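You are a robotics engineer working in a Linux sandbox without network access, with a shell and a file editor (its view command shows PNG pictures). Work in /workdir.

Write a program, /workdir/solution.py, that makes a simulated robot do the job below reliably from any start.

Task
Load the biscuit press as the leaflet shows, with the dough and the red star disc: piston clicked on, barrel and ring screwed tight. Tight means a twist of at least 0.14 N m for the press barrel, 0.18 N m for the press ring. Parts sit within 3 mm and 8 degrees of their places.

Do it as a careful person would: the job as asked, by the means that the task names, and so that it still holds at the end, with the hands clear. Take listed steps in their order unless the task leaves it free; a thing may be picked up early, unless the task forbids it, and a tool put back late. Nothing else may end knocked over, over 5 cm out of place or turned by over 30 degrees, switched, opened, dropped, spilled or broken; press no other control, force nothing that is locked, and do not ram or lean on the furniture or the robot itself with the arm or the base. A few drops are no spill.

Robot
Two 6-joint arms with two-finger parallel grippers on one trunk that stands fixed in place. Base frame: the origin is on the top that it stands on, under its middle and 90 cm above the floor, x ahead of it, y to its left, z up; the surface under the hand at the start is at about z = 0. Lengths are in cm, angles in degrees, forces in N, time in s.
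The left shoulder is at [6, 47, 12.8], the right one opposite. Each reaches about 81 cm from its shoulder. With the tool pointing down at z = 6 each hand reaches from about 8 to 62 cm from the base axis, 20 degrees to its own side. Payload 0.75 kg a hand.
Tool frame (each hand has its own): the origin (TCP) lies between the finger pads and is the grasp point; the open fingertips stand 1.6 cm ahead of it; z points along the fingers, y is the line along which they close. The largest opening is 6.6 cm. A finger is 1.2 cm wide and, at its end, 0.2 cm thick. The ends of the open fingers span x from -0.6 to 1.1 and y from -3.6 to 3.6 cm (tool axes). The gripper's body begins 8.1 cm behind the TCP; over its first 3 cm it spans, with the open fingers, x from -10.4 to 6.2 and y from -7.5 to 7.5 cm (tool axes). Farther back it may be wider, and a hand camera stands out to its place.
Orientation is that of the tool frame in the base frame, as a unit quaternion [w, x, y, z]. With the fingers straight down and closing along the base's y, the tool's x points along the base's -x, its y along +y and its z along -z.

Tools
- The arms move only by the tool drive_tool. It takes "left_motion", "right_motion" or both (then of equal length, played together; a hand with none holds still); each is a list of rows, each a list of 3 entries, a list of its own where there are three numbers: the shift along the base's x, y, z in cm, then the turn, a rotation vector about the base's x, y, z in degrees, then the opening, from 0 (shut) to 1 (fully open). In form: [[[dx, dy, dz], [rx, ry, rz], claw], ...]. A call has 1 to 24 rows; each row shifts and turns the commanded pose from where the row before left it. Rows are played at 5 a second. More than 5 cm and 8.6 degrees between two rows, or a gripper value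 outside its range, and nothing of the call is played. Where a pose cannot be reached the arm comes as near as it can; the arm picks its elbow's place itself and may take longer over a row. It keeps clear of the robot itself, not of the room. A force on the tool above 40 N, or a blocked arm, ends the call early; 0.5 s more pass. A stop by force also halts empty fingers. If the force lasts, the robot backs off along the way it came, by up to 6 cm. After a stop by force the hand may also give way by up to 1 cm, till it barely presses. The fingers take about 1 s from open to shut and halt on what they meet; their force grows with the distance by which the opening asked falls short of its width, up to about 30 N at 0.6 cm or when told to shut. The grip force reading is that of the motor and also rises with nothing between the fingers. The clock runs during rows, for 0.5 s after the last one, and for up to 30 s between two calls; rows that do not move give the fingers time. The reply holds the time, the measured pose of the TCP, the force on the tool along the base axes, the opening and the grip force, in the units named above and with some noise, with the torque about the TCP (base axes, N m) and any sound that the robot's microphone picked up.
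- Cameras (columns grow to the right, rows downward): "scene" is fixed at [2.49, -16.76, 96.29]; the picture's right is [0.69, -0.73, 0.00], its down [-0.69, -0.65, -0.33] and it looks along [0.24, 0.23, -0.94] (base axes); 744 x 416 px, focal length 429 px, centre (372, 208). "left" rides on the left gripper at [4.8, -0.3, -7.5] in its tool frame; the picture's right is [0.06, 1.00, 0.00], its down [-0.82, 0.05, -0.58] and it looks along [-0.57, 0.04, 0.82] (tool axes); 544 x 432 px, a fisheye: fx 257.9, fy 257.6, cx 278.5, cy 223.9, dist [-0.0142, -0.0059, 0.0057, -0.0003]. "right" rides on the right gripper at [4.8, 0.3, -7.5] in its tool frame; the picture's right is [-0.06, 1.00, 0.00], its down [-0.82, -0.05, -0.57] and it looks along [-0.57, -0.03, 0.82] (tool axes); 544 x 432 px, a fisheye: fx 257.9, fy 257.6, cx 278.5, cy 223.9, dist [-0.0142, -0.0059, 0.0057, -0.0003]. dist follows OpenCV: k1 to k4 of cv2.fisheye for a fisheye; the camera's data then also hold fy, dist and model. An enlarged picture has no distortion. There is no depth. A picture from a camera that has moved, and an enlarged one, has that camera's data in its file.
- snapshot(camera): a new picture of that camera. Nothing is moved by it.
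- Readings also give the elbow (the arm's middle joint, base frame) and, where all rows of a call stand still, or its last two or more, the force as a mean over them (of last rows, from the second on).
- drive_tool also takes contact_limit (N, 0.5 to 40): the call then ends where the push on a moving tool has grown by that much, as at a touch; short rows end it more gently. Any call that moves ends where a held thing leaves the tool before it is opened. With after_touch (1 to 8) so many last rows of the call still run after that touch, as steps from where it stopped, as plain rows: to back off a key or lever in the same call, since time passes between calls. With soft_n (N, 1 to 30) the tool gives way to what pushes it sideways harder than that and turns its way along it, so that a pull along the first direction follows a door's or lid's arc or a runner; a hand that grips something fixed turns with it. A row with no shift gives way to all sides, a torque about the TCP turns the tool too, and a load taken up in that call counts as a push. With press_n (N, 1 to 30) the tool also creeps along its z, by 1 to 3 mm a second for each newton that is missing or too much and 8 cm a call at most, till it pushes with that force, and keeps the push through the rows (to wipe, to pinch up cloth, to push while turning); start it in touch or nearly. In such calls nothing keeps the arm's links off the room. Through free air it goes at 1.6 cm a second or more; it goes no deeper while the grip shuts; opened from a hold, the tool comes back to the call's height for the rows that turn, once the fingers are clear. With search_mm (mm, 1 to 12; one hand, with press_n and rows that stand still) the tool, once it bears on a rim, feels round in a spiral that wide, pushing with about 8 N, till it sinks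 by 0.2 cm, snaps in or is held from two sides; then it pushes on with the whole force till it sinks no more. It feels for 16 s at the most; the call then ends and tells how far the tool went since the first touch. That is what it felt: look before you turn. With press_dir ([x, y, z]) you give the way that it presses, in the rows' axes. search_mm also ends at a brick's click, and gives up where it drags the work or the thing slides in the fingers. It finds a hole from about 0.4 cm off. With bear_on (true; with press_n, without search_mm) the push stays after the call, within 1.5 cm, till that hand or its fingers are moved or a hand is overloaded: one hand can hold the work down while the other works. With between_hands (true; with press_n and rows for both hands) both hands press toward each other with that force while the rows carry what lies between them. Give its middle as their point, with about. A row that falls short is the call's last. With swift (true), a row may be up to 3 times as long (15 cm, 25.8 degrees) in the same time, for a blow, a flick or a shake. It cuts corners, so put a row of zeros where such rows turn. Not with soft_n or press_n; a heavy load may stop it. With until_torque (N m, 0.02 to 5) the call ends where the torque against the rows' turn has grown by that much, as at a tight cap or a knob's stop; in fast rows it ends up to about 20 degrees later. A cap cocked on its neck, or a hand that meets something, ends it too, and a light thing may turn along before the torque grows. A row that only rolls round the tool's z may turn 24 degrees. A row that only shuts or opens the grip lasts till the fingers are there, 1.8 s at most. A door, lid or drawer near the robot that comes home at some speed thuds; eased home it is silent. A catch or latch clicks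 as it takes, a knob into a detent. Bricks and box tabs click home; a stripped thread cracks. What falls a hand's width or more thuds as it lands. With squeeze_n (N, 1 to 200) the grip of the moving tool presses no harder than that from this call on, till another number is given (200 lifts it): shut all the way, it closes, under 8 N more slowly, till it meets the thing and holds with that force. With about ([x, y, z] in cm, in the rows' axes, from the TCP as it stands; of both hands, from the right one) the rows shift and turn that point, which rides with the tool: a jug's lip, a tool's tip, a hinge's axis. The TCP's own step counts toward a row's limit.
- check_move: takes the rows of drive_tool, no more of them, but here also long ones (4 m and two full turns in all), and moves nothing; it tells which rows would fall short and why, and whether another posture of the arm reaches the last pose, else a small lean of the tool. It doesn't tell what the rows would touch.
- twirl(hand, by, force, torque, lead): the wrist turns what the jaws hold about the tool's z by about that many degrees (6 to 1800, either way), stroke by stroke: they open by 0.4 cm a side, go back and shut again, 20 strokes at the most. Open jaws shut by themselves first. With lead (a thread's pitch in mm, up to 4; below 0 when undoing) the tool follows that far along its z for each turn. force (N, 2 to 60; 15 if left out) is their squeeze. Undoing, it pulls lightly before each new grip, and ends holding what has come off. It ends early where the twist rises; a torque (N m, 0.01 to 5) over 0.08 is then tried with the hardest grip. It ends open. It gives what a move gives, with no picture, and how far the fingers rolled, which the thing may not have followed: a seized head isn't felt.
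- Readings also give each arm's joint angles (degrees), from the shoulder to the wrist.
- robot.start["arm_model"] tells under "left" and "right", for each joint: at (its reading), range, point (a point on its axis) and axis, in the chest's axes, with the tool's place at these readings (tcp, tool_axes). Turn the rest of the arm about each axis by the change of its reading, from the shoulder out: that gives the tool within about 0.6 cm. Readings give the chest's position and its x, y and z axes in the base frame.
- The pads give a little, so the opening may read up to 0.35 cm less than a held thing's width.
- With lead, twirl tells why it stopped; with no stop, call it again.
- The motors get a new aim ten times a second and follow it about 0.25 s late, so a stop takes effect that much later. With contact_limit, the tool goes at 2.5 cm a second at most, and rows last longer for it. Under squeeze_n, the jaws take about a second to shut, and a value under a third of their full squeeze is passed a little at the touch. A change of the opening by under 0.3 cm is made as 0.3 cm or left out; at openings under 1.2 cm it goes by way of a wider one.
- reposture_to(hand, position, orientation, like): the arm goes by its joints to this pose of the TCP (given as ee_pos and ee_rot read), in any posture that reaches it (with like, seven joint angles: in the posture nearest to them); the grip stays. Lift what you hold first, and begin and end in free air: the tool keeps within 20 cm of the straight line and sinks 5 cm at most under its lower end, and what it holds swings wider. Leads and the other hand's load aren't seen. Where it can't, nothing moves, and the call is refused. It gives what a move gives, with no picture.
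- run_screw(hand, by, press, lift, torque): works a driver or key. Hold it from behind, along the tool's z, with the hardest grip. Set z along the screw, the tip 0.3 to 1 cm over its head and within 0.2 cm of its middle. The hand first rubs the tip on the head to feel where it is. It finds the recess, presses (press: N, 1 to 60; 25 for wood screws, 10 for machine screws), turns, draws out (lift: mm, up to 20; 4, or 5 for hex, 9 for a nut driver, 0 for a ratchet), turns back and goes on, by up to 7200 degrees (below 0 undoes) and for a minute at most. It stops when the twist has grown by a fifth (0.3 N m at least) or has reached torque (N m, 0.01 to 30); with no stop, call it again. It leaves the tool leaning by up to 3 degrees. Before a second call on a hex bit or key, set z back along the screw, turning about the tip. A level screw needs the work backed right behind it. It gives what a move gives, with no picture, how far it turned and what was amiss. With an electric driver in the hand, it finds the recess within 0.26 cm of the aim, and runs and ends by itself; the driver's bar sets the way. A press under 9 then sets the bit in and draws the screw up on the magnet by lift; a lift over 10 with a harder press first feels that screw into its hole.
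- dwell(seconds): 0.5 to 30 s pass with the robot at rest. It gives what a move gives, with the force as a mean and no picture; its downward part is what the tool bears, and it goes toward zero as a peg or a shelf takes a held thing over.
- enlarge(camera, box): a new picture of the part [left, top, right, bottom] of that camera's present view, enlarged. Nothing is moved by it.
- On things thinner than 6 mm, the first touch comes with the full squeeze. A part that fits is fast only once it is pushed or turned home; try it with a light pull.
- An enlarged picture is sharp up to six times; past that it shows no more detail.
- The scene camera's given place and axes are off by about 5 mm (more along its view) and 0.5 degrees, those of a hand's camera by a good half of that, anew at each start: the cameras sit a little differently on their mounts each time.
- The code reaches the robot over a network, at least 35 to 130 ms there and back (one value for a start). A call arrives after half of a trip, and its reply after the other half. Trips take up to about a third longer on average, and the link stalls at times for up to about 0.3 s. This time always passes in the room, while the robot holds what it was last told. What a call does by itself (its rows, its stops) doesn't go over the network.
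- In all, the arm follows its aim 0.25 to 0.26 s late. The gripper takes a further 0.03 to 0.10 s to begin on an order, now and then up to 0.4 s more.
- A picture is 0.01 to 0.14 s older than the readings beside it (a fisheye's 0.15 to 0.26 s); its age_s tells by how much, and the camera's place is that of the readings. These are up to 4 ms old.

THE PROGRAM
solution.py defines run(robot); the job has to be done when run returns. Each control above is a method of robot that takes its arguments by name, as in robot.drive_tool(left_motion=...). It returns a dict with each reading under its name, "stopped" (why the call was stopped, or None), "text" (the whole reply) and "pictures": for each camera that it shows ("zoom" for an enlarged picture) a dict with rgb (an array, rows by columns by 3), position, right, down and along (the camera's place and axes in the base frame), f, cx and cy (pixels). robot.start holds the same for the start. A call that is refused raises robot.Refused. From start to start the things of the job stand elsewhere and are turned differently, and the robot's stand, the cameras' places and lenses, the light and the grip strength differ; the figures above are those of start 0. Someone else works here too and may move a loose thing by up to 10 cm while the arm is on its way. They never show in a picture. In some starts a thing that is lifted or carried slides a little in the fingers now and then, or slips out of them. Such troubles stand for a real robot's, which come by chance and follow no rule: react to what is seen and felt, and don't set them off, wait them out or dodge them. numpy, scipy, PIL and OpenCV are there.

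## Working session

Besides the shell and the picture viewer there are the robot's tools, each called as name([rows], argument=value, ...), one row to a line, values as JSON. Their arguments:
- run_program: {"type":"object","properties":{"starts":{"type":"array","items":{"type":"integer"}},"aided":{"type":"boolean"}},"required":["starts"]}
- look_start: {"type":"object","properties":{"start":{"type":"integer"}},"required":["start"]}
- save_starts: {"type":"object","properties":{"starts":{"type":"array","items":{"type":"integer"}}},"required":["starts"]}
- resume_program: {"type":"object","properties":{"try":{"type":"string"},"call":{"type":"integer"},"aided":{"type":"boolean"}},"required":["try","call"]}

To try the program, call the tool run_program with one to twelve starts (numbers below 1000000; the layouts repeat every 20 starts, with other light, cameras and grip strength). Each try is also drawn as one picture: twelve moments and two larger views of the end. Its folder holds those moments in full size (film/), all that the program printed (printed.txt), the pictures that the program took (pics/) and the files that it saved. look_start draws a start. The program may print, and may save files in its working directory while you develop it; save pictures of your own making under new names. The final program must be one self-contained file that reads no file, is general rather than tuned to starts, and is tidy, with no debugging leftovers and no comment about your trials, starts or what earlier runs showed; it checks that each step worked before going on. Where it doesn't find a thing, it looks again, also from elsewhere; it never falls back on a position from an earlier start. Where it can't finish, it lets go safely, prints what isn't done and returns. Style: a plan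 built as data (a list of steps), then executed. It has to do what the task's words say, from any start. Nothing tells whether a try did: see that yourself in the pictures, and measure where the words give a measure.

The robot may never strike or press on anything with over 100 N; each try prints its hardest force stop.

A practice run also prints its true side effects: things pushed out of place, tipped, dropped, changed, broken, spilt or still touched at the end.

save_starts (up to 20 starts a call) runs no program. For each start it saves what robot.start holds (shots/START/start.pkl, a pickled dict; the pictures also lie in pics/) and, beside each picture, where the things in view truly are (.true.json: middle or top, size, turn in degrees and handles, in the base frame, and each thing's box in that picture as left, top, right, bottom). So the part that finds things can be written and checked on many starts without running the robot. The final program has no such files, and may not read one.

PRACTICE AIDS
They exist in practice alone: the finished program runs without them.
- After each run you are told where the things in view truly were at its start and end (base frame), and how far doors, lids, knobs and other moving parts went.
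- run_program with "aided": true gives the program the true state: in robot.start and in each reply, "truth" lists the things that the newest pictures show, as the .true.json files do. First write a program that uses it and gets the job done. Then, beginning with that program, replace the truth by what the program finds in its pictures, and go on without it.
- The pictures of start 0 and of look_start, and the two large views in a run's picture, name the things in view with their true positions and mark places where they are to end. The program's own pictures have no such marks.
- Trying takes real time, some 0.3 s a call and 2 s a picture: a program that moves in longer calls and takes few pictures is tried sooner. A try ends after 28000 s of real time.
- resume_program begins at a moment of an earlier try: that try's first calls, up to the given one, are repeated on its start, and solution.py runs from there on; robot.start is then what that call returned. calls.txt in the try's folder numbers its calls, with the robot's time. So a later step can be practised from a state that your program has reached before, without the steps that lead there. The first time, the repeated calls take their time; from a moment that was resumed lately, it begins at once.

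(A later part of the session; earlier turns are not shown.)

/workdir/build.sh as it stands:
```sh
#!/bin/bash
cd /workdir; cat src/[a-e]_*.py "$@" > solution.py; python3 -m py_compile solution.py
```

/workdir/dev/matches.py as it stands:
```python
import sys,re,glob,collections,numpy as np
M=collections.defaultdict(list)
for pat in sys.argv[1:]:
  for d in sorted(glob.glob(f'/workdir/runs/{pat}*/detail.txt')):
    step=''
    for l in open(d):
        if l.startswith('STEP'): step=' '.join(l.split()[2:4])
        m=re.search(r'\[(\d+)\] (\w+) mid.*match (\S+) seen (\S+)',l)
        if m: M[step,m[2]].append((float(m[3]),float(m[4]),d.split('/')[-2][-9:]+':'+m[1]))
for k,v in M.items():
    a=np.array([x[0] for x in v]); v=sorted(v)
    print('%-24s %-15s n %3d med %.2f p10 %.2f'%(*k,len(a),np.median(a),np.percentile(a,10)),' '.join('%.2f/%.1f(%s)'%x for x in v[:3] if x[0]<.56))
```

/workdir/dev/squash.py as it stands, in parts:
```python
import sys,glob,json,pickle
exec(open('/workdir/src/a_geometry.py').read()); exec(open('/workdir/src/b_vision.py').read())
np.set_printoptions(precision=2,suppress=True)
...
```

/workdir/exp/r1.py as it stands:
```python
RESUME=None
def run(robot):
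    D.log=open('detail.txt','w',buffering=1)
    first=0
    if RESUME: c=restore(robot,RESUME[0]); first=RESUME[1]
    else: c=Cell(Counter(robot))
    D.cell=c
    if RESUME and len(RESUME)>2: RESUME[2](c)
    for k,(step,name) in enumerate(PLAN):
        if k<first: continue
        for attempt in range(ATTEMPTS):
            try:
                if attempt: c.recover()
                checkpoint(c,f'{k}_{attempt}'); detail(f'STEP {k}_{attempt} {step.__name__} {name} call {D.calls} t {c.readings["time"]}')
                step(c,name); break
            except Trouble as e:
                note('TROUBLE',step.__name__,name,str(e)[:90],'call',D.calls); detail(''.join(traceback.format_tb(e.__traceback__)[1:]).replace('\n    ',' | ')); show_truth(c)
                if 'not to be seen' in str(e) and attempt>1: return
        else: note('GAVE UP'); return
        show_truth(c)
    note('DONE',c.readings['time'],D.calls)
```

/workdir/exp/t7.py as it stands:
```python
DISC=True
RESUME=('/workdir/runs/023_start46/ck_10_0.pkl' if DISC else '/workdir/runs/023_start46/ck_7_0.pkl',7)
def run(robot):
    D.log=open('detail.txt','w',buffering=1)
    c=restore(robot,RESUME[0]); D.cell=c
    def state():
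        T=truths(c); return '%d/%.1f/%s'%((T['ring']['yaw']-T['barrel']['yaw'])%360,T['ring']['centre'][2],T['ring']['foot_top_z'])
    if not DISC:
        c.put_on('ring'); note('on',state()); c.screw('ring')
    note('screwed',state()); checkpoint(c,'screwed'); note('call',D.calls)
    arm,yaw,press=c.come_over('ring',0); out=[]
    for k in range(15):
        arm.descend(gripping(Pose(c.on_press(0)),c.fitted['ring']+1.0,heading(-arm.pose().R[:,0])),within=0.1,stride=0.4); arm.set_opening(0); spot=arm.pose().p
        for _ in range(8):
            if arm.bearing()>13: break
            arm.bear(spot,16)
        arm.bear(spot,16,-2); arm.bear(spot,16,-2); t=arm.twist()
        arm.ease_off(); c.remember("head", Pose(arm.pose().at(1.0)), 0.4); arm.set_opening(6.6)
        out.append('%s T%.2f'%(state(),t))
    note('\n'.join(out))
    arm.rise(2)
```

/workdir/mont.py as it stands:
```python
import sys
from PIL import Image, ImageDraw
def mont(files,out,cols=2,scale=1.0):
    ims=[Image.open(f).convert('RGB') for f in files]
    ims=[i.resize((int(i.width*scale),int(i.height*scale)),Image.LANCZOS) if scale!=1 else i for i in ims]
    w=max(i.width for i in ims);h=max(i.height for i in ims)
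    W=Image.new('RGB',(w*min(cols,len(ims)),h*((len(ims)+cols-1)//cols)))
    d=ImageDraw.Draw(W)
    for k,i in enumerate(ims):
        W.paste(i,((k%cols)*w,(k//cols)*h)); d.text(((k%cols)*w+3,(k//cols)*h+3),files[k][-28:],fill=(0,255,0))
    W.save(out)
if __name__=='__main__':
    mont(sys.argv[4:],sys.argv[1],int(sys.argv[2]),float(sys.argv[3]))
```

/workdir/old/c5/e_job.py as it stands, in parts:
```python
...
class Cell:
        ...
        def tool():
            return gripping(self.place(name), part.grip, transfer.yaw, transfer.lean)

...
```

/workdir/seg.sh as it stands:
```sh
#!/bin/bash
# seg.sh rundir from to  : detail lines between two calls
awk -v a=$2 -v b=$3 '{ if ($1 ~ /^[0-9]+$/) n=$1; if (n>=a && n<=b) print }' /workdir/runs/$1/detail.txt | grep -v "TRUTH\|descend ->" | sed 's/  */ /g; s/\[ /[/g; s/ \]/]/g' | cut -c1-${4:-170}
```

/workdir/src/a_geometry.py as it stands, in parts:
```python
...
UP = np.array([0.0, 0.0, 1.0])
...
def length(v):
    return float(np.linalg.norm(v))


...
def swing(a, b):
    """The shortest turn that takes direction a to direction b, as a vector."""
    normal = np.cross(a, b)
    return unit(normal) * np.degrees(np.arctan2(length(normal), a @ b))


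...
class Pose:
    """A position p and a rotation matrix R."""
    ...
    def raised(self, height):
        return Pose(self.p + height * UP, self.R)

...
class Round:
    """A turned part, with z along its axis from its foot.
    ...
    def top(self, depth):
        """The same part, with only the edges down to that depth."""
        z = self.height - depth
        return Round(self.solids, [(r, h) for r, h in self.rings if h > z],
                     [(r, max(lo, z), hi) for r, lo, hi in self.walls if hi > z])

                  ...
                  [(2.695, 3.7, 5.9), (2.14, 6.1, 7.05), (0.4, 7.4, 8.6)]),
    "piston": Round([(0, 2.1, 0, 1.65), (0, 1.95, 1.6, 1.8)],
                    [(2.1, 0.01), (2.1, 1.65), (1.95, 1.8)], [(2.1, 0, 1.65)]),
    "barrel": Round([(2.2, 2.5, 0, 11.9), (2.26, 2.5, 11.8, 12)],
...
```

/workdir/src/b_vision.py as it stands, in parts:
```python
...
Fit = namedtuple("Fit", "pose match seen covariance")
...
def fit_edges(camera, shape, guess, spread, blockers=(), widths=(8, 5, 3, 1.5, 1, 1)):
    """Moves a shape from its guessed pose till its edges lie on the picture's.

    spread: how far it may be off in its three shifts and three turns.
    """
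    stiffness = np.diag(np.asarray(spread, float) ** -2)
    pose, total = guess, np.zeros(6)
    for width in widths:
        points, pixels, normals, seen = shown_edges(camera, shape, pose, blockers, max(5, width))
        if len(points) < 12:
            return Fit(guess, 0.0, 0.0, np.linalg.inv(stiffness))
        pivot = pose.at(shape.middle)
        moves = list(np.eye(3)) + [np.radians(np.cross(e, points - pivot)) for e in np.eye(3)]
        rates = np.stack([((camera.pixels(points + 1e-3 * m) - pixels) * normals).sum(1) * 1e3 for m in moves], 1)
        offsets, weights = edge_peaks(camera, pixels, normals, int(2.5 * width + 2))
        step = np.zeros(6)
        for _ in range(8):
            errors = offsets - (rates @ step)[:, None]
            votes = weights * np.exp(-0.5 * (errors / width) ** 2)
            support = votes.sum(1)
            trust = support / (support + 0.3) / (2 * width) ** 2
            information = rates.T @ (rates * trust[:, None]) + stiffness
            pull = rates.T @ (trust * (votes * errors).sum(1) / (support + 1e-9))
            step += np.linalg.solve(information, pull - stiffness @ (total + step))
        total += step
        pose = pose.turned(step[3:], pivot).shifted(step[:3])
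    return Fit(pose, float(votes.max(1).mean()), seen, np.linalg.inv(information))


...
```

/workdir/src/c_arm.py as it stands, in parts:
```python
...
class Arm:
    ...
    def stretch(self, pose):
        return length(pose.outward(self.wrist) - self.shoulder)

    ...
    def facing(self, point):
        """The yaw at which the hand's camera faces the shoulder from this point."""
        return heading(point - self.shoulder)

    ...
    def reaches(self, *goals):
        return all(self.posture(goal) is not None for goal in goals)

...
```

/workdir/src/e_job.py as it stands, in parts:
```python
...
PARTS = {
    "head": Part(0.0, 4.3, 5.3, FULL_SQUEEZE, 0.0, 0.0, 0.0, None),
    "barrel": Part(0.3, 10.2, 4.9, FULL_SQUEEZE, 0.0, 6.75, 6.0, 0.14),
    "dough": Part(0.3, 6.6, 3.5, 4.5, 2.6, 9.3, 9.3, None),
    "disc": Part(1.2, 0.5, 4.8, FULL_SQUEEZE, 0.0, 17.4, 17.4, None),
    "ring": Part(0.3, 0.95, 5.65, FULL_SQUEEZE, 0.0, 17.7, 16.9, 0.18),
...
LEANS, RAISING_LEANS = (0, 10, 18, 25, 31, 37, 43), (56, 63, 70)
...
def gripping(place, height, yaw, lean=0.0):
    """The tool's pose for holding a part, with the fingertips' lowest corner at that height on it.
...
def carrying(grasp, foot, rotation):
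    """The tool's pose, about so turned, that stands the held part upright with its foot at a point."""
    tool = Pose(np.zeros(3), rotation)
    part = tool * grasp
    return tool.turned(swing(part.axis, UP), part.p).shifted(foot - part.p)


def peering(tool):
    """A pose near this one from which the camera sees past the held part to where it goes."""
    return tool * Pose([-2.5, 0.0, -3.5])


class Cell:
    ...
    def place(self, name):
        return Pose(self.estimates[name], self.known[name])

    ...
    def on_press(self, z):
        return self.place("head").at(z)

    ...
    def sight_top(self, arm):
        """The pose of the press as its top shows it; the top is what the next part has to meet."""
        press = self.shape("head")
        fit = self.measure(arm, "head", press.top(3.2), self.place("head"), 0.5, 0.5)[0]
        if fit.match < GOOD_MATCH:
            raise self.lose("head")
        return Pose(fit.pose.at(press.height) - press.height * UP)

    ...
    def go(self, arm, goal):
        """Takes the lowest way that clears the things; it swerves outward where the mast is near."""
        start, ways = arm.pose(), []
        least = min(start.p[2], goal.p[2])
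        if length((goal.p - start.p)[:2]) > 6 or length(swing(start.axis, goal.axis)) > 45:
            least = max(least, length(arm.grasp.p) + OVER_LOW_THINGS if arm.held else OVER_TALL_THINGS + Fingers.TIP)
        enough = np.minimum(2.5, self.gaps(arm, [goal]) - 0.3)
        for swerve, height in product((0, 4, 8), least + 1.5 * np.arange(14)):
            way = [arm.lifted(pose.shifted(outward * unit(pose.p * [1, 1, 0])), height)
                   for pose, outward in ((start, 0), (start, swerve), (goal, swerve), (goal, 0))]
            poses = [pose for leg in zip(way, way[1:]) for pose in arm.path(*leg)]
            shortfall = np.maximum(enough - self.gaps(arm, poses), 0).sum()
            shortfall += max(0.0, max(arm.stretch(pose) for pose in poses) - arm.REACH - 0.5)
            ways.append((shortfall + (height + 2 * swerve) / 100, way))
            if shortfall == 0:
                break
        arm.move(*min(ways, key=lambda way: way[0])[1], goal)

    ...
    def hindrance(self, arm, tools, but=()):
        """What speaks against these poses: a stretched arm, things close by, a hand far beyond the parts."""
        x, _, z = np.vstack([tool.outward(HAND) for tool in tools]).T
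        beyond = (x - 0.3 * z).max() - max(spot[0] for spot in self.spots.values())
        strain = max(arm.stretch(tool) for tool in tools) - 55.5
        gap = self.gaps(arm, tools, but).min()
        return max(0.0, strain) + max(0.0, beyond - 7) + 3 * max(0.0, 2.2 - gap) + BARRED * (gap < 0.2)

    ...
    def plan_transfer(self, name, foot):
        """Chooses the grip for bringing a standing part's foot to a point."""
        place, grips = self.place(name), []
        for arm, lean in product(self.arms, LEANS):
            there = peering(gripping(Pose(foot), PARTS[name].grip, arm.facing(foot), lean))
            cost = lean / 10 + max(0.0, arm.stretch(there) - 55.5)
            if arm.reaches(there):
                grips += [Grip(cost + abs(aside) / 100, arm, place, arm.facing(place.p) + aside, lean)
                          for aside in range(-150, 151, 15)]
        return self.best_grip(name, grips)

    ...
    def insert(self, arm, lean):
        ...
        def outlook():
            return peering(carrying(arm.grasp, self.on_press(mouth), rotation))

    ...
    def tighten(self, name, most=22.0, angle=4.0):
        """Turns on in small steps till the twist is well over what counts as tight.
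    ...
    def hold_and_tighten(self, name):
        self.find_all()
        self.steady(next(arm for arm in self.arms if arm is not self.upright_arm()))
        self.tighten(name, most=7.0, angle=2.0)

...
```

```bash
cd /workdir; python3 dev/matches.py 029 | grep "piston\|disc\|ring "; grep "\] \(sight\|check_grip\)" runs/029_start49/detail.txt | sed -n 1,32p | sed 's/  */ /g' | cut -c1-140; r=runs/029_start49; python3 mont.py /tmp/m.png 5 0.56 $r/o017*.jpg $r/o018*.jpg $r/o019*.jpg $r/o026*.jpg $r/o034*.jpg $r/o036*.jpg $r/o037*.jpg runs/023_start44/o020*.jpg runs/023_start49/o020*.jpg runs/023_start45/o023*.jpg
```

```text
put_on piston            sight           n  14 med 0.80 p10 0.53 0.10/1.0(9_start41:10) 0.47/1.0(9_start49:17)
put_on piston            check_grip      n  20 med 0.53 p10 0.30 0.23/1.0(9_start49:31) 0.26/1.0(9_start49:32) 0.30/1.0(9_start49:30)
put_on piston            sight_top       n   4 med 0.70 p10 0.69 
put_on piston            sight_on_press  n   4 med 0.65 p10 0.54 0.51/1.0(9_start49:34)
click piston             sight           n   4 med 0.62 p10 0.59 
click piston             sight_on_press  n   4 med 0.57 p10 0.52 0.51/1.0(9_start49:36) 0.54/1.0(9_start41:20)
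click piston             sight_top       n   4 med 0.55 p10 0.51 0.50/1.0(9_start49:37) 0.52/1.0(9_start41:21)
put_on disc              sight           n   9 med 0.85 p10 0.77 
put_on disc              check_grip      n   6 med 0.86 p10 0.81 
put_on disc              sight_top       n   3 med 0.74 p10 0.72 
put_on disc              sight_on_press  n   3 med 0.90 p10 0.87 
put_on ring              sight           n   9 med 0.73 p10 0.71 
put_on ring              check_grip      n   6 med 0.72 p10 0.68 
put_on ring              sight_top       n   3 med 0.60 p10 0.56 0.55/0.8(9_start37:66)
put_on ring              sight_on_press  n   3 med 0.73 p10 0.71 
screw ring               sight           n   9 med 0.73 p10 0.70 
screw ring               sight_on_press  n  12 med 0.67 p10 0.64 
screw ring               sight_top       n   9 med 0.65 p10 0.63 
hold_and_tighten ring    sight           n   9 med 0.72 p10 0.60 
hold_and_tighten ring    sight_on_press  n   3 med 0.65 p10 0.65 
hold_and_tighten ring    sight_top       n   3 med 0.75 p10 0.74 
put_on piston            confirm         n   1 med 0.84 p10 0.84 
 [11] sight mid [27.76 1.44 6.74] moved [-0.26 -0.13 -0.07] tilt [0.13 0.17] match 0.81 seen 1.00
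 [12] sight mid [27.68 1.5 6.79] moved [-0.04 -0.01 -0.03] tilt [ 0.04 -0.01] match 0.80 seen 1.00
 [13] check_grip mid [27.62 1.45 8.39] moved [-0.05 -0.01 -0.02] tilt [-0.09 0.78] match 0.75 seen 1.00
 [14] check_grip mid [27.97 4.3 9.01] moved [ 0. -0. -0.] tilt [-0.06 0.15] match 0.75 seen 1.00
 [15] sight mid [28.06 4.51 6.8 ] moved [ 0.06 0.21 -0.02] tilt [0.1 0.03] match 0.80 seen 1.00
 [16] sight mid [21.15 19.7 1.82] moved [-0.09 -0.07 -0.01] tilt [0.21 0.19] match 0.74 seen 1.00
 [17] sight mid [21.21 19.68 1.71] moved [-0.06 -0.02 -0.1 ] tilt [2.76 5.29] match 0.47 seen 1.00
 [18] check_grip mid [21.32 19.57 3.14] moved [ 0.02 -0.07 -0.1 ] tilt [1.28 6.12] match 0.50 seen 0.97
 [19] check_grip mid [21.3 19.48 3.13] moved [ 0.03 -0.11 -0.11] tilt [-0.03 0.45] match 0.72 seen 0.97
 [20] check_grip mid [21.33 19.56 3.14] moved [ 0. -0.12 -0.09] tilt [1.6 6.07] match 0.49 seen 0.97
 [21] check_grip mid [21.3 19.48 3.13] moved [ 0.05 -0.07 -0.1 ] tilt [-0.05 0.43] match 0.72 seen 0.97
 [22] check_grip mid [21.38 19.64 3.19] moved [ 0.02 -0.09 -0.02] tilt [10.35 18.38] match 0.35 seen 0.97
 [23] check_grip mid [21.21 19.41 3.22] moved [ 0. -0.09 0. ] tilt [-6.29 -5.75] match 0.38 seen 0.98
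 [24] check_grip mid [21.36 19.63 3.18] moved [-0.02 -0.14 0.01] tilt [13.34 21.72] match 0.35 seen 0.97
 [25] sight mid [28.07 4.45 6.77] moved [ 0.01 0.08 -0.04] tilt [0.15 0.08] match 0.74 seen 0.92
 [26] check_grip mid [29.18 2.22 12.28] moved [-0. -0.01 -0.02] tilt [0.05 0.3 ] match 0.56 seen 0.97
 [27] check_grip mid [29.18 2.22 12.28] moved [-0.02 0.02 -0. ] tilt [0.06 0.27] match 0.56 seen 0.97
 [28] check_grip mid [29.13 2.29 12.29] moved [-0.03 0.03 -0.03] tilt [-3.67 4.68] match 0.36 seen 0.97
 [29] check_grip mid [29.18 2.18 12.38] moved [-0.03 0.01 0.12] tilt [ 3.25 -5.01] match 0.32 seen 0.98
 [30] check_grip mid [29.05 2.42 12.36] moved [-0.09 0.13 0.03] tilt [-7.25 11.79] match 0.30 seen 0.97
 [31] check_grip mid [29.19 2.19 12.51] moved [-0.03 0.05 0.29] tilt [ 6.35 -10.05] match 0.23 seen 0.98
 [32] check_grip mid [29.08 2.36 12.34] moved [-0.04 0.02 0.01] tilt [-11.52 23.77] match 0.26 seen 0.97
 [33] sight_top mid [28.03 4.39 7.28] moved [-0. -0.01 0.02] tilt [0.07 0.15] match 0.68 seen 0.82
 [34] sight_on_press mid [28.11 4.38 8.92] moved [ 0.08 -0.02 0.07] tilt [0.05 0.27] match 0.51 seen 1.00
 [35] sight mid [28.12 4.37 7.43] moved [ 0.09 -0.03 0.06] tilt [0.11 0.66] match 0.64 seen 1.00
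 [36] sight_on_press mid [28.07 4.49 8.85] moved [-0.02 0.04 0. ] tilt [0.1 0.02] match 0.51 seen 1.00
 [37] sight_top mid [28.07 4.47 8.18] moved [-0.01 0.02 0. ] tilt [0.04 0.23] match 0.50 seen 1.00
 [38] sight mid [31.12 24.37 7.17] moved [-0.15 0.11 -0.05] tilt [ 0.09 -0.2 ] match 0.77 seen 1.00
 [39] sight mid [31.2 24.25 7.22] moved [-0.02 -0.02 -0.03] tilt [-0. -0.04] match 0.80 seen 1.00
 [40] check_grip mid [31.25 24.25 8.65] moved [ 0.07 -0.03 -0. ] tilt [-0.31 0.72] match 0.82 seen 1.00
 [41] sight mid [28.17 4.48 7.49] moved [0.07 0.07 0.18] tilt [-0.16 0.5 ] match 0.64 seen 0.85
 [42] check_grip mid [28.72 3.24 19.16] moved [ 0. -0. 0.] tilt [ 0.14 -0.13] match 0.82 seen 1.00
```

View /tmp/m.png

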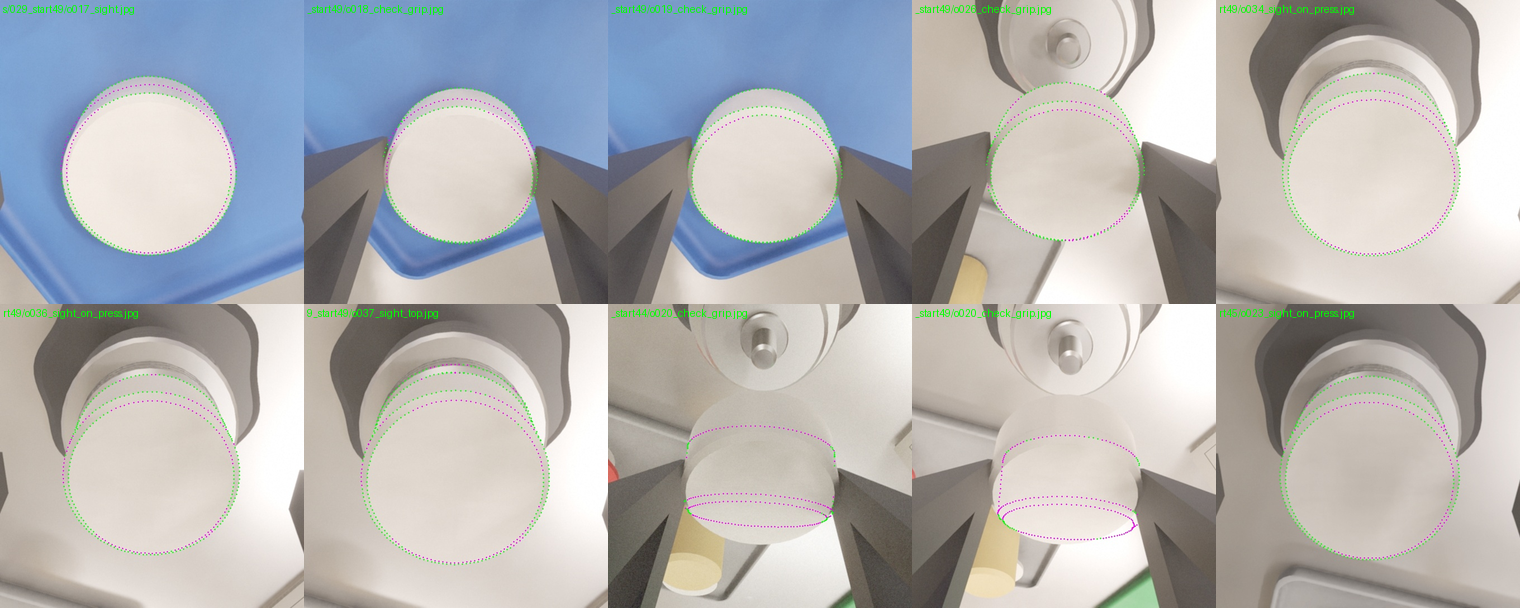

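```bash
cd /workdir; grep -n "set_down\|stance\|go.move" runs/029_start49/detail.txt | sed -n 1,22p | sed 's/  */ /g' | cut -c1-190; grep -n "set_down" runs/029_start37/detail.txt | sed 's/  */ /g' | cut -c1-190;  grep -B3 -A3 "stance head" runs/029_start37/detail.txt | sed 's/  */ /g' | cut -c1-190
```

```text
2: 1 go.move r n14 t3 [ 24.02 -36.95 26.62] lean [ 0.12 -0.92] roll -1 N -8.2 T -0.03 w 6.59 g 0
3: 2 go.move r n2 t4 [ 23.87 -37.14 26.04] lean [ 0.39 -0.14] roll -1 N -3.0 T 0.04 w 6.59 g 0
5: 4 go.move l n11 t7 [24.09 36.91 26.55] lean [0.39 0.61] roll 0 N -9.2 T 0.03 w 6.59 g 0
6: 5 go.move l n2 t8 [23.92 37.1 26. ] lean [ 0.27 -0.31] roll 0 N -6.7 T -0.03 w 6.59 g 0
15: 8 go.move l n9 t11 [27.39 19.42 26.78] lean [0.31 0.09] roll 5 N 4.1 T 0.03 w 6.59 g 0
29: 17 go.move l n10 t20 [24. 37.04 26.5 ] lean [ 0.58 -0.79] roll -0 N -6.6 T 0.03 w 6.59 g 0
30: 18 go.move l n2 t21 [23.85 37.2 25.9 ] lean [ 0.45 -0.41] roll -0 N -6.4 T 0.02 w 6.59 g 0
31: 19 go.move r n10 t23 [ 22.38 -15.94 26.78] lean [-0.06 0.36] roll 6 N 1.9 T 0.02 w 6.59 g 0
39: 25 go.move r n9 t28 [ 24.37 -36.99 26.37] lean [-0.66 0.44] roll -0 N -5.6 T 0.03 w 6.59 g 0
40: 26 go.move r n2 t30 [ 23.96 -37.2 25.98] lean [ 0.06 -0.07] roll -0 N -5.6 T -0.00 w 6.59 g 0
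41: 27 go.move l n16 t33 [27.59 2.33 15.98] lean [-5.01 9.81] roll 0 N 4.0 T 0.02 w 6.59 g 0
42: 28 go.move l n2 t34 [27.71 2.12 16.6 ] lean [-4.9 9.42] roll -0 N 2.8 T -0.04 w 6.59 g 0
78: stance head -> cost 0.0 yaw -63
79: 62 go.move l n3 t66 [28.21 3.92 8.4 ] lean [-4.93 9.09] roll -1 N -10.5 T -0.05 w 5.32 g 33 foot [28.3 3.82 2.59]
80: 63 go.move l n2 t67 [27.93 4.3 7.99] lean [-4.26 8.43] roll -1 N -12.5 T -0.04 w 5.32 g 33 foot [27.94 4.27 2.18]
82: 65 set_down.descend l n2 t68 [27.87 4.41 7.67] lean [-4.38 8.49] roll -2 N -9.9 T 0.04 w 5.32 g 33 foot [27.9 4.37 1.86]
83: 66 set_down.descend l n2 t70 [27.91 4.42 7.67] lean [-4.48 8.54] roll -2 N -5.0 T 0.02 w 5.32 g 32 foot [27.95 4.38 1.86]
84: 67 set_down.descend l n2 t70 [27.95 4.31 7.7 ] lean [-4.59 8.78] roll -1 N -1.8 T -0.02 w 5.32 g 33 foot [28. 4.24 1.89]
85: 68 set_down.descend l n2 t72 [27.87 4.39 7.44] lean [-4.3 8.35] roll -1 N -0.8 T -0.03 w 5.32 g 33 foot [27.89 4.37 1.63]
86: 69 set_down.descend l n2 t72 [27.97 4.21 7.16] lean [-4.35 8.5 ] roll -1 N -0.3 T -0.04 w 5.32 g 33 foot [27.99 4.17 1.35]
87: 70 set_down.descend l n2 t74 [28.06 4.16 6.89] lean [-4.38 8.66] roll -1 N 0.3 T -0.04 w 5.32 g 33 foot [28.09 4.1 1.08]
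88: 71 set_down.descend l n2 t74 [28.08 4.25 6.61] lean [-4.35 8.5 ] roll -1 N -0.0 T -0.05 w 5.32 g 33 foot [28.1 4.21 0.8 ]
81: 63 set_down.descend r n2 t65 [22.17 -1.49 7.6 ] lean [0.23 0.04] roll -2 N -9.6 T -0.05 w 5.28 g 26 foot [22.16 -1.55 1.96]
82: 64 set_down.descend r n2 t66 [22.17 -1.47 7.51] lean [0.24 0.03] roll -2 N -6.8 T -0.03 w 5.28 g 25 foot [22.16 -1.53 1.87]
83: 65 set_down.descend r n2 t67 [22.19 -1.51 7.53] lean [-0.14 0.32] roll -2 N -2.2 T -0.03 w 5.28 g 25 foot [22.21 -1.6 1.89]
84: 66 set_down.descend r n2 t68 [22.25 -1.32 7.43] lean [-0.2 -0.16] roll -2 N -0.1 T -0.04 w 5.28 g 25 foot [22.28 -1.37 1.79]
85: 67 set_down.descend r n2 t69 [22.22 -1.39 6.91] lean [-0.1 0.48] roll -2 N -0.6 T 0.01 w 5.28 g 25 foot [22.24 -1.5 1.27]
86: 68 set_down.descend r n2 t70 [22.16 -1.3 6.81] lean [0.2 0.27] roll -2 N 1.2 T 0.00 w 5.28 g 24 foot [22.15 -1.39 1.18]
87: 69 set_down.descend r n2 t71 [22.14 -1.35 6.37] lean [ 0.16 -0.06] roll -2 N -0.5 T -0.02 w 5.28 g 25 foot [22.13 -1.4 0.74]
88: 70 set_down.descend r n2 t72 [22.29 -1.34 6.1 ] lean [-0.22 0.09] roll -2 N 0.7 T 0.00 w 5.28 g 25 foot [22.31 -1.4 0.47]
89: 71 set_down.descend r n1 t73 [22.18 -1.47 5.68] lean [0.18 0.52] roll -2 N 1.1 T 0.02 w 5.28 g 25 foot [22.17 -1.58 0.05]
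90: 72 set_down.descend r n1 t74 [22.2 -1.37 5.67] lean [-0.03 0.2 ] roll -1 N 6.5 T -0.05 w 5.32 g 25 foot [22.21 -1.45 0.04]
91: 73 set_down.descend r n1 t74 [22.22 -1.34 5.67] lean [-0.12 0.14] roll -2 N 9.6 T -0.09 w 5.28 g 25 foot [22.24 -1.42 0.04]
111: set_down -> ok
 57 take.rise r n2 t60 [22.92 -0.1 6.66] lean [0.06 0.07] roll -2 N -11.3 T 0.02 w 5.28 g 25 foot [22.82 -0.08 0.97]
 58 take.rise r n2 t61 [22.99 -0.18 7.11] lean [-0.03 0. ] roll -2 N -12.9 T 0.02 w 5.28 g 26 foot [22.9 -0.16 1.42]
 [13] check_grip mid [22.99 -0.25 8.3 ] moved [ 0.06 -0.11 0.05] tilt [ 0.03 -0.37] match 0.83 seen 1.00
 stance head -> cost 0.0 yaw 70
 60 go.move r n2 t63 [22.45 -1.32 7.99] lean [-0.33 0.19] roll -2 N -12.5 T 0.02 w 5.28 g 25 foot [22.49 -1.4 2.35]
 61 go.move r n2 t64 [22.35 -1.34 7.92] lean [-0.1 0.08] roll -2 N -12.1 T 0.05 w 5.28 g 25 foot [22.36 -1.41 2.29]
 [14] check_grip mid [22.31 -1.42 9.11] moved [-0. 0. 0.] tilt [-0.06 -0.32] match 0.83 seen 1.00
```

```bash
cd /workdir; grep -h "\] [a-z_]* mid" runs/029_start{49,41,37}/detail.txt runs/023*/detail.txt | awk '{k=$2; s=$NF; if(!(k in m)||s<m[k]) m[k]=s; if (s<0.5) n[k]++} END{for(k in m) print k,m[k],n[k]}'; for r in 029_start{49,41,37}; do awk '/put_on dough/{f=1} f&&/\] sight_on_press/{print; exit}' runs/$r/detail.txt; done
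python3 - <<'E'
s=open('src/e_job.py').read()
s=s.replace('''def peering(tool):
    """A pose near this one from which the camera sees past the held part to where it goes."""
    return tool * Pose([-2.5, 0.0, -3.5])
''','''def peering(tool, height):
    """A pose near this one from which the camera sees past a part, held at that height, to where it goes.

    What is under a long part in a leaning hand is out of the picture, so the hand then stands aside.
    """
    if height > 8 and length(swing(tool.axis, -UP)) > 28:
        return tool * Pose([1.0, 6.0 * np.sign(tool.R[0, 1]), -4.5])
    return tool * Pose([-2.5, 0.0, -3.5])
''')
s=s.replace("there = peering(gripping(Pose(foot), PARTS[name].grip, arm.facing(foot), lean))","there = peering(gripping(Pose(foot), height, arm.facing(foot), lean), height)")
s=s.replace("        place, grips = self.place(name), []\n        for arm, lean in product(self.arms, LEANS):","        place, height, grips = self.place(name), PARTS[name].grip, []\n        for arm, lean in product(self.arms, LEANS):")
s=s.replace("return peering(carrying(arm.grasp, self.on_press(mouth), rotation))","return peering(carrying(arm.grasp, self.on_press(mouth), rotation), PARTS[arm.held].grip)")
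s=s.replace('press.top(3.2), self.place("head")','press.top(5.7), self.place("head")')
s=s.replace("self.tighten(name, most=7.0, angle=2.0)","self.tighten(name, most=7.0, angle=1.0)")
open('src/e_job.py','w').write(s)
a=open('src/a_geometry.py').read()
a=a.replace('''    "piston": Round([(0, 2.1, 0, 1.65), (0, 1.95, 1.6, 1.8)],
                    [(2.1, 0.01), (2.1, 1.65), (1.95, 1.8)], [(2.1, 0, 1.65)]),''','''    "piston": Round([(0, 2.1, 0, 1.66), (0, 1.3, 1.6, 1.8)], [(2.1, 0.01), (2.1, 1.66)], [(2.1, 0, 1.66)]),''')
open('src/a_geometry.py','w').write(a)
v=open('src/b_vision.py').read()
v=v.replace("return Fit(pose, float(votes.max(1).mean()), seen,","return Fit(pose, float(votes.max(1).mean()) * min(1.0, 4 * seen), seen,")
open('src/b_vision.py','w').write(v)
E
./build.sh exp/dbg.py exp/r1.py; python3 dev/plan_test.py 8 12 15 16 0
```

```text
sight_on_press 0.43 2
check_grip 0.83 
sight_top 0.50 
calibrate_mount 0.97 
confirm 0.00 3
sight 0.46 2
   [65] sight_on_press mid [28.16  4.32 16.94] moved [-0.18 -0.11 -0.02] tilt [0.18 0.06] match 0.89 seen 0.43
   [54] sight_on_press mid [16.02 -1.2  17.  ] moved [ 0.08 -0.12  0.04] tilt [0.21 0.34] match 0.78 seen 0.63
   [53] sight_on_press mid [20.5  -0.18 16.89] moved [-0.2   0.03 -0.06] tilt [0.13 0.49] match 0.83 seen 0.56
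8 [24.2 -9.9] awk 0.0 0.0 right 1.1s piston l aside 45 lean 43 cost 14.6 | barrel l aside 0 lean 31 cost 12.9 | dough r aside 0 lean 10 cost 10.5 | disc r aside 0 lean 0 cost 8.2 | ring l aside 30 lean 37 cost 10.5
12 [21.1 -8.2] awk 0.0 0.0 right 1.3s piston l aside 45 lean 31 cost 14.4 | barrel l aside 0 lean 31 cost 11.2 | dough r aside 0 lean 10 cost 9.0 | disc r aside -15 lean 0 cost 7.5 | ring l aside -15 lean 43 cost 8.6
15 [30.5 -8.6] awk 0.0 0.0 right 1.1s piston l aside 15 lean 25 cost 15.1 | barrel l aside 0 lean 31 cost 12.9 | dough r aside 0 lean 18 cost 10.6 | disc r aside 0 lean 10 cost 8.4 | ring l aside -30 lean 43 cost 10.9
16 [28.  -6.8] awk 0.0 0.0 right 1.3s piston l aside 15 lean 25 cost 11.3 | barrel l aside 0 lean 31 cost 12.3 | dough r aside 0 lean 18 cost 9.8 | disc r aside 0 lean 10 cost 7.7 | ring l aside 30 lean 37 cost 10.0
0 [22.4 -5.9] awk 0.0 0.0 right 1.2s piston l aside -15 lean 18 cost 10.1 | barrel l aside 0 lean 31 cost 11.6 | dough r aside 0 lean 18 cost 11.0 | disc r aside 0 lean 10 cost 9.3 | ring l aside 30 lean 31 cost 9.6
```

```bash
cd /workdir; python3 - <<'E'
s=open('src/e_job.py').read()
s=s.replace('''def peering(tool, height):
    """A pose near this one from which the camera sees past a part, held at that height, to where it goes.

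    What is under a long part in a leaning hand is out of the picture, so the hand then stands aside.
    """
    if height > 8 and length(swing(tool.axis, -UP)) > 28:
''','''def peering(tool, name, lean):
    """A pose near this one from which the camera sees past the held part to where it goes.

    What is under the long barrel in a leaning hand is out of the picture, so the hand then stands aside.
    """
    if name == "barrel" and lean > 28:
''')
s=s.replace('''        place, height, grips = self.place(name), PARTS[name].grip, []
        for arm, lean in product(self.arms, LEANS):
            there = peering(gripping(Pose(foot), height, arm.facing(foot), lean), height)
            cost = lean / 10 + max(0.0, arm.stretch(there) - 55.5)
            if arm.reaches(there):
''','''        place, grips = self.place(name), []
        for arm, lean in product(self.arms, LEANS):
            tool = gripping(Pose(foot), PARTS[name].grip, arm.facing(foot), lean)
            tools = tool.raised(1.5), peering(tool, name, lean)
            cost = lean / 10 + max(0.0, max(map(arm.stretch, tools)) - 55.5)
            if arm.reaches(*tools):
''')
s=s.replace("rotation), PARTS[arm.held].grip)","rotation), arm.held, lean)")
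s=s.replace("strain = max(arm.stretch(tool) for tool in tools) - 55.5","strain = max(map(arm.stretch, tools)) - 55.5")
s=s.replace("max(arm.stretch(pose) for pose in poses) - arm.REACH","max(map(arm.stretch, poses)) - arm.REACH")
open('src/e_job.py','w').write(s)
E
cat > exp/x1.py <<'E'
def _fix(c):
    c.spots={'head':np.array([22.4,-5.9,0]),'dough':np.array([32.5,-17.3,.4]),'disc':np.array([26,-18.2,1.4]),'ring':np.array([27.5,23.1,.4]),'barrel':np.array([36.1,19.9,.4]),'piston':np.array([24.5,14.5,.4])}
RESUME=('/workdir/runs/023_start40/ck_6_1.pkl',8,_fix)
E
./build.sh exp/dbg.py exp/r1.py exp/x1.py; python3 dev/plan_test.py 8 12 15 16 0; grep -n "RESUME" exp/t7.py | head -3
```

```text
8 [24.2 -9.9] awk 0.0 0.0 right 1.2s piston l aside 45 lean 43 cost 14.6 | barrel l aside 0 lean 37 cost 12.9 | dough r aside 0 lean 10 cost 10.5 | disc r aside 0 lean 0 cost 8.2 | ring l aside 30 lean 37 cost 10.5
12 [21.1 -8.2] awk 0.0 0.0 right 1.3s piston l aside 45 lean 31 cost 14.4 | barrel l aside 0 lean 31 cost 11.2 | dough r aside 0 lean 10 cost 9.0 | disc r aside -15 lean 0 cost 7.5 | ring l aside -15 lean 43 cost 8.6
15 [30.5 -8.6] awk 0.0 0.0 right 1.1s piston l aside 15 lean 25 cost 15.1 | barrel l aside 0 lean 37 cost 12.9 | dough r aside 0 lean 18 cost 10.6 | disc r aside 0 lean 10 cost 8.4 | ring l aside -30 lean 43 cost 10.9
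16 [28.  -6.8] awk 0.0 0.0 right 1.2s piston l aside 15 lean 25 cost 11.3 | barrel l aside 0 lean 31 cost 12.3 | dough r aside 0 lean 18 cost 9.8 | disc r aside 0 lean 10 cost 7.7 | ring l aside 30 lean 37 cost 10.0
0 [22.4 -5.9] awk 0.0 0.0 right 1.3s piston l aside -15 lean 18 cost 10.1 | barrel l aside 0 lean 31 cost 11.6 | dough r aside 0 lean 18 cost 11.0 | disc r aside 0 lean 10 cost 9.3 | ring l aside 30 lean 31 cost 9.6
2:RESUME=('/workdir/runs/023_start46/ck_10_0.pkl' if DISC else '/workdir/runs/023_start46/ck_7_0.pkl',7)
5:    c=restore(robot,RESUME[0]); D.cell=c
```

resume_program(try="023_start40", call=382, aided=true)

```text
start 40: the program ran to its end; ended at 931 s after 430 calls; force stops 0; side effects: none; picture: runs/030_start40/film.png
truly, at the start (base frame, cm): biscuit press head middle [22.4, -5.9, 4.4], turned -99.0 degrees; dough roll middle [32.5, -17.3, 4.3], turned -34.0 degrees; star disc middle [26.0, -18.2, 1.9], turned -90.0 degrees; press piston middle [24.5, 14.5, 1.3], turned 100.0 degrees; press barrel middle [36.1, 19.9, 6.4], turned -89.0 degrees; press ring middle [27.5, 23.1, 1.3], turned -107.0 degrees; press parts tray middle [31.1, 19.8, 0.6], turned -89.0 degrees; flower disc middle [26.0, -27.8, 1.9], turned -90.0 degrees; press disc tray middle [31.0, -23.0, 0.7], turned -90.0 degrees; bar disc middle [36.0, -27.8, 1.9], turned -90.0 degrees; biscuit press leaflet middle [59.2, 11.5, 13.3], turned -88.0 degrees
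truly, at the end (base frame, cm): biscuit press head middle [23.4, -6.4, 4.4], turned -125.0 degrees; dough roll middle [23.4, -6.5, 13.2], turned 86.0 degrees; star disc middle [23.5, -6.4, 17.9], turned -97.0 degrees; press piston middle [23.4, -6.4, 8.4], turned 77.0 degrees; press barrel middle [23.4, -6.4, 12.0], turned 33.0 degrees; press ring middle [23.4, -6.4, 17.8], turned 6.0 degrees; flower disc middle [26.0, -27.8, 1.9], turned -90.0 degrees; bar disc middle [36.0, -27.8, 1.9], turned -90.0 degrees; press disc tray middle [31.0, -23.0, 0.7], turned -90.0 degrees; press parts tray middle [31.1, 19.8, 0.6], turned -89.0 degrees
   find dough: err 0.2 at [38.7, -17.1, 2.9] tilt 81
   set_down -> ok
   tighten ring free 0.04 n 5 N 8.8 T 0.258 0.272 0.391
DONE 931.1 812
```

```bash
cd /workdir; ./seg.sh 030_start40 382 480 175 | awk 'NR<60 || /\[[0-9]+\]|stance|go.move/' | head -90
```

```text
 383 go.move r n5 t444 [31.55 -14.05 27.7] lean [-0.82 -1.04] roll 9 N 3.2 T 0.02 w 6.55 g 0
 384 go.move r n2 t445 [31.4 -13.6 27.01] lean [0.13 -0.03] roll 9 N 2.7 T 0.02 w 6.55 g 0
 candidates ('tan', 1.0, 7.8) 230 0.2s []
 candidates ('tan', 2.0, 1.2) 11040 3.4s [([42.6, -17.2, 3.4], [-0.98, 0.06, -0.17]), ([34.9, -16.7, 1.9], [0.99, -0.05, 0.14])]
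 386 survey.move r n4 t450 [35.84 -17.37 27.05] lean [0.21 0.11] roll 1 N 2.6 T 0.01 w 6.55 g 0
 [50] confirm mid [37.37 -16.86 2.68] moved [-0.08 -0.01 0.13] tilt [-56.57 3.11] match 0.83 seen 1.00
 find dough: err 0.2 at [38.7, -17.1, 2.9] tilt 81
 stance dough -> cost 5.0 yaw -98
 stance dough -> cost 3.6 yaw -98
 stance dough -> cost 3.1 yaw -113
 stance dough -> cost 0.1 yaw 33
 stance dough -> cost 0.1 yaw 33
 stance dough -> cost 0.1 yaw 63
 best_grip dough -> right yaw 177 lean 70 cost 9.6
 389 go.move r n24 t456 [31.19 -16.65 17.37] lean [-22.22 2.02] roll -89 N -7.4 T -0.06 w 6.55 g 0
 390 go.move r n8 t458 [30.53 -16.55 15.97] lean [-25.59 1.82] roll -99 N -5.6 T -0.10 w 6.55 g 0
 391 go.move r n2 t459 [30.52 -16.45 16.33] lean [-27.26 1.94] roll -98 N -4.6 T -0.08 w 6.55 g 0
 [51] sight mid [37.51 -16.97 2.7] moved [0.14 -0.1 0.02] tilt [-56.47 3.04] match 0.77 seen 1.00
 393 take.move r n7 t462 [34.62 -16.76 9.84] lean [-28.18 0.15] roll -94 N 4.7 T -0.09 w 6.55 g 0
 394 take.descend r n4 t463 [34.71 -16.98 8.53] lean [-28.09 1.33] roll -93 N 3.9 T 0.02 w 6.55 g 0
 395 take.descend r n2 t464 [34.85 -16.87 7.97] lean [-28.16 1.55] roll -92 N 4.2 T -0.06 w 6.55 g 0
 396 take.descend r n1 t465 [34.78 -16.84 7.62] lean [-27.74 1.64] roll -92 N 3.4 T 0.07 w 6.55 g 0
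 397 take.descend r n1 t465 [34.91 -16.79 7.57] lean [-28.06 1.35] roll -92 N 3.8 T -0.08 w 6.55 g 0
 398 take.descend r n1 t466 [34.9 -16.8 7.43] lean [-28.14 1.4] roll -91 N 4.1 T -0.11 w 6.55 g 0
 [52] sight mid [37.42 -16.97 2.69] moved [-0.09 -0. -0.01] tilt [-56.61 3.02] match 0.85 seen 1.00
 400 take.descend r n2 t467 [34.59 -16.79 7.02] lean [-27.14 1.48] roll -92 N 3.6 T 0.05 w 6.55 g 0
 401 take.descend r n2 t468 [34.66 -16.72 6.71] lean [-27.02 1.22] roll -92 N 4.0 T -0.09 w 6.55 g 0
 402 take.descend r n2 t469 [34.73 -16.79 6.3] lean [-27.01 1.22] roll -92 N 4.6 T -0.09 w 6.55 g 0
 403 take.descend r n2 t470 [34.79 -16.92 5.98] lean [-27.09 1.66] roll -91 N 4.0 T -0.11 w 6.55 g 0
 404 take.descend r n2 t471 [34.79 -16.95 5.45] lean [-27.39 1.57] roll -89 N 4.5 T -0.03 w 6.55 g 0
 405 take.descend r n2 t472 [34.73 -16.9 5.] lean [-27.18 1.66] roll -90 N 3.7 T -0.02 w 6.55 g 0
 406 take.descend r n2 t473 [34.7 -16.61 4.67] lean [-27.09 0.84] roll -89 N 4.3 T -0.05 w 6.55 g 0
 407 take.descend r n2 t474 [34.72 -16.85 4.29] lean [-27.26 1.29] roll -88 N 3.6 T -0.10 w 6.55 g 0
 408 take.descend r n1 t475 [34.74 -16.79 3.85] lean [-27.24 1.28] roll -87 N 5.1 T -0.09 w 6.55 g 0
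 409 take.descend r n1 t476 [34.68 -16.91 3.53] lean [-26.92 1.43] roll -88 N 4.0 T 0.06 w 6.55 g 0
 410 take.descend r n1 t477 [34.81 -16.95 3.32] lean [-27.32 1.6] roll -86 N 3.9 T -0.09 w 6.55 g 0
 411 take.descend r n1 t477 [34.71 -16.91 3.] lean [-27.01 1.6] roll -86 N 3.7 T -0.02 w 6.55 g 0
 412 take.set_opening r n3 t481 [34.69 -16.83 2.85] lean [-27. 1.29] roll -86 N 2.2 T -0.02 w 3.59 g 3
 413 take.rise r n2 t482 [34.62 -16.9 2.84] lean [-26.67 1.57] roll -87 N -3.5 T 0.05 w 3.59 g 3 foot [42.49 -17.3 3.39]
 414 take.rise r n2 t483 [34.54 -17.02 2.84] lean [-26.55 2.01] roll -87 N -8.4 T 0.03 w 3.59 g 3 foot [42.41 -17.44 3.37]
 415 take.rise r n2 t484 [34.7 -16.92 3.24] lean [-27. 1.71] roll -87 N -7.2 T -0.11 w 3.59 g 3 foot [42.57 -17.33 3.84]
 416 take.rise r n2 t485 [34.8 -16.78 3.79] lean [-27.35 1.18] roll -87 N -7.9 T 0.08 w 3.59 g 3 foot [42.66 -17.24 4.44]
 417 take.rise r n2 t486 [34.53 -16.75 4.28] lean [-26.78 0.9] roll -89 N -8.6 T 0.08 w 3.59 g 3 foot [42.4 -17.13 4.84]
 [53] check_grip mid [37.55 -17.09 3.83] moved [0.17 -0.06 -0.26] tilt [-56.84 4.85] match 0.39 seen 1.00
 [54] check_grip mid [37.75 -16.91 4.28] moved [0.61 0.12 -0.13] tilt [-55.85 -0.98] match 0.39 seen 0.98
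 [55] check_grip mid [37.47 -17.02 3.52] moved [-0.1 0.03 -0.21] tilt [-56.92 2.13] match 0.88 seen 1.00
 [56] check_grip mid [37.91 -16.83 4.79] moved [1.07 0.18 0.09] tilt [-53.11 -2.57] match 0.40 seen 0.84
 [57] check_grip mid [37.47 -17.02 3.52] moved [-0.21 0.03 0.19] tilt [-56.91 2.13] match 0.88 seen 1.00
 [58] check_grip mid [37.87 -16.91 5.38] moved [1.45 0.08 0.42] tilt [-44.19 -0.46] match 0.28 seen 0.74
 [59] check_grip mid [37.47 -17.02 3.52] moved [-0.26 0.03 0.68] tilt [-56.91 2.12] match 0.88 seen 1.00
 419 take.rise r n2 t488 [34.55 -16.88 4.71] lean [-26.77 1.13] roll -90 N -8.2 T 0.09 w 3.59 g 3 foot [42.53 -17.19 3.42]
 420 take.rise r n2 t489 [34.62 -16.81 5.15] lean [-26.78 1.3] roll -90 N -8.5 T 0.09 w 3.59 g 2 foot [42.6 -17.16 3.87]
 421 take.rise r n2 t490 [34.62 -16.62 5.79] lean [-27.03 0.48] roll -91 N -9.1 T 0.06 w 3.59 g 3 foot [42.61 -16.89 4.53]
 [60] check_grip mid [37.69 -16.79 5.21] moved [0.16 0.08 0.14] tilt [-55.66 0.95] match 0.39 seen 0.99
 [61] check_grip mid [37.47 -16.88 4.95] moved [0.09 -0.02 -0.47] tilt [-56.52 2.19] match 0.30 seen 0.96
 [62] check_grip mid [37.45 -16.88 4.6] moved [-0.17 -0.02 -0.09] tilt [-53.62 2.11] match 0.88 seen 1.00
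 [63] check_grip mid [37.59 -16.85 5.99] moved [0.41 0. 0.25] tilt [-56. 2.09] match 0.28 seen 0.94
 [64] check_grip mid [37.45 -16.88 4.61] moved [-0.19 -0.02 0.29] tilt [-53.61 2.11] match 0.88 seen 1.00
 [65] check_grip mid [37.63 -16.85 6.15] moved [0.77 -0. 0.08] tilt [-49.84 3.04] match 0.29 seen 0.83
 [66] check_grip mid [37.54 -16.91 5.03] moved [-0.03 -0.05 1.16] tilt [-51.35 1.75] match 0.52 seen 1.00
 [67] check_grip mid [37.02 -16.6 5.92] moved [-0.42 0.24 -0.12] tilt [-51.93 0.26] match 0.21 seen 0.95
 [68] check_grip mid [37.05 -16.66 6.01] moved [-0.33 0.18 -0.37] tilt [-56.87 2.7] match 0.17 seen 0.93
 [69] check_grip mid [37.05 -16.77 5.45] moved [-0.39 0.07 -0.24] tilt [-45.15 -0.84] match 0.38 seen 0.97
 [70] check_grip mid [37.15 -16.73 6.14] moved [-0.1 0.11 -0.56] tilt [-57.11 2.64] match 0.22 seen 0.95
 [71] check_grip mid [36.96 -16.81 5.3] moved [-0.43 0.02 -0.04] tilt [-38.42 1.23] match 0.79 seen 1.00
 [72] check_grip mid [37.19 -16.74 6.77] moved [0.16 0.09 -0.29] tilt [-54.35 4.01] match 0.25 seen 0.95
 [73] check_grip mid [36.96 -16.81 5.3] moved [-0.29 0.01 0.35] tilt [-38.41 1.23] match 0.79 seen 1.00
 [74] check_grip mid [36.69 -16.74 6.56] moved [-0.32 0.02 -0.25] tilt [-27.64 0.71] match 0.83 seen 1.00
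 [75] check_grip mid [36.72 -16.71 7.98] moved [-0. -0. -0.] tilt [-27.73 0.62] match 0.83 seen 1.00
 [76] check_grip mid [36.65 -16.72 9.44] moved [0. 0. -0.] tilt [-27.57 0.55] match 0.83 seen 1.00
 [77] check_grip mid [36.69 -16.63 11.] moved [-0. -0. -0.] tilt [-27.72 0.14] match 0.83 seen 1.00
 stance dough -> cost 0.0 yaw 48
 443 go.move r n3 t508 [34.74 -16.38 17.99] lean [-27.21 0.13] roll -106 N -8.9 T 0.07 w 3.59 g 3 foot [39.22 -16.42 11.28]
 444 go.move r n24 t514 [33.32 -16.86 18.82] lean [-4.46 2.51] roll -9 N 0.5 T 0.05 w 3.59 g 3 foot [33.61 -17.89 10.82]
 445 go.move r n8 t516 [33.03 -16.89 18.89] lean [-0.35 2.76] roll 7 N 1.8 T 0.02 w 3.59 g 2 foot [32.57 -17.82 10.88]
 446 go.move r n2 t517 [33.09 -16.73 17.4] lean [0.16 0.17] roll 5 N -8.1 T 0.04 w 3.59 g 3 foot [32.56 -17.31 9.36]
 447 go.move r n4 t518 [32.86 -16.91 11.33] lean [-1.03 -1.44] roll 4 N 3.6 T -0.00 w 3.59 g 3 foot [32.5 -17.27 3.28]
 [78] check_grip mid [32.58 -17.17 8.16] moved [0.16 0.18 -0.3] tilt [-4.43 -5.29] match 0.78 seen 0.99
 [79] sight mid [32.46 -17.37 5.63] moved [-0.04 -0.07 0.03] tilt [0.28 0.01] match 0.74 seen 1.00
 466 go.move r n3 t536 [32.95 -16.9 13.74] lean [3.06 3.58] roll 4 N -6.4 T 0.02 w 6.58 g 0
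 467 go.move r n6 t538 [31.63 -18.2 16.96] lean [-11.79 -13.47] roll 4 N -4.7 T 0.06 w 6.58 g 0
 468 go.move r n2 t539 [31.55 -18.44 16.59] lean [-12.01 -13.47] roll 4 N -4.6 T -0.07 w 6.58 g 0
 [80] sight mid [32.6 -17.37 5.65] moved [0.07 -0.03 -0.01] tilt [-0.09 0.08] match 0.78 seen 1.00
 [81] sight mid [32.53 -17.33 5.67] moved [-0.02 0.01 0.] tilt [0.1 -0.07] match 0.83 seen 1.00
```

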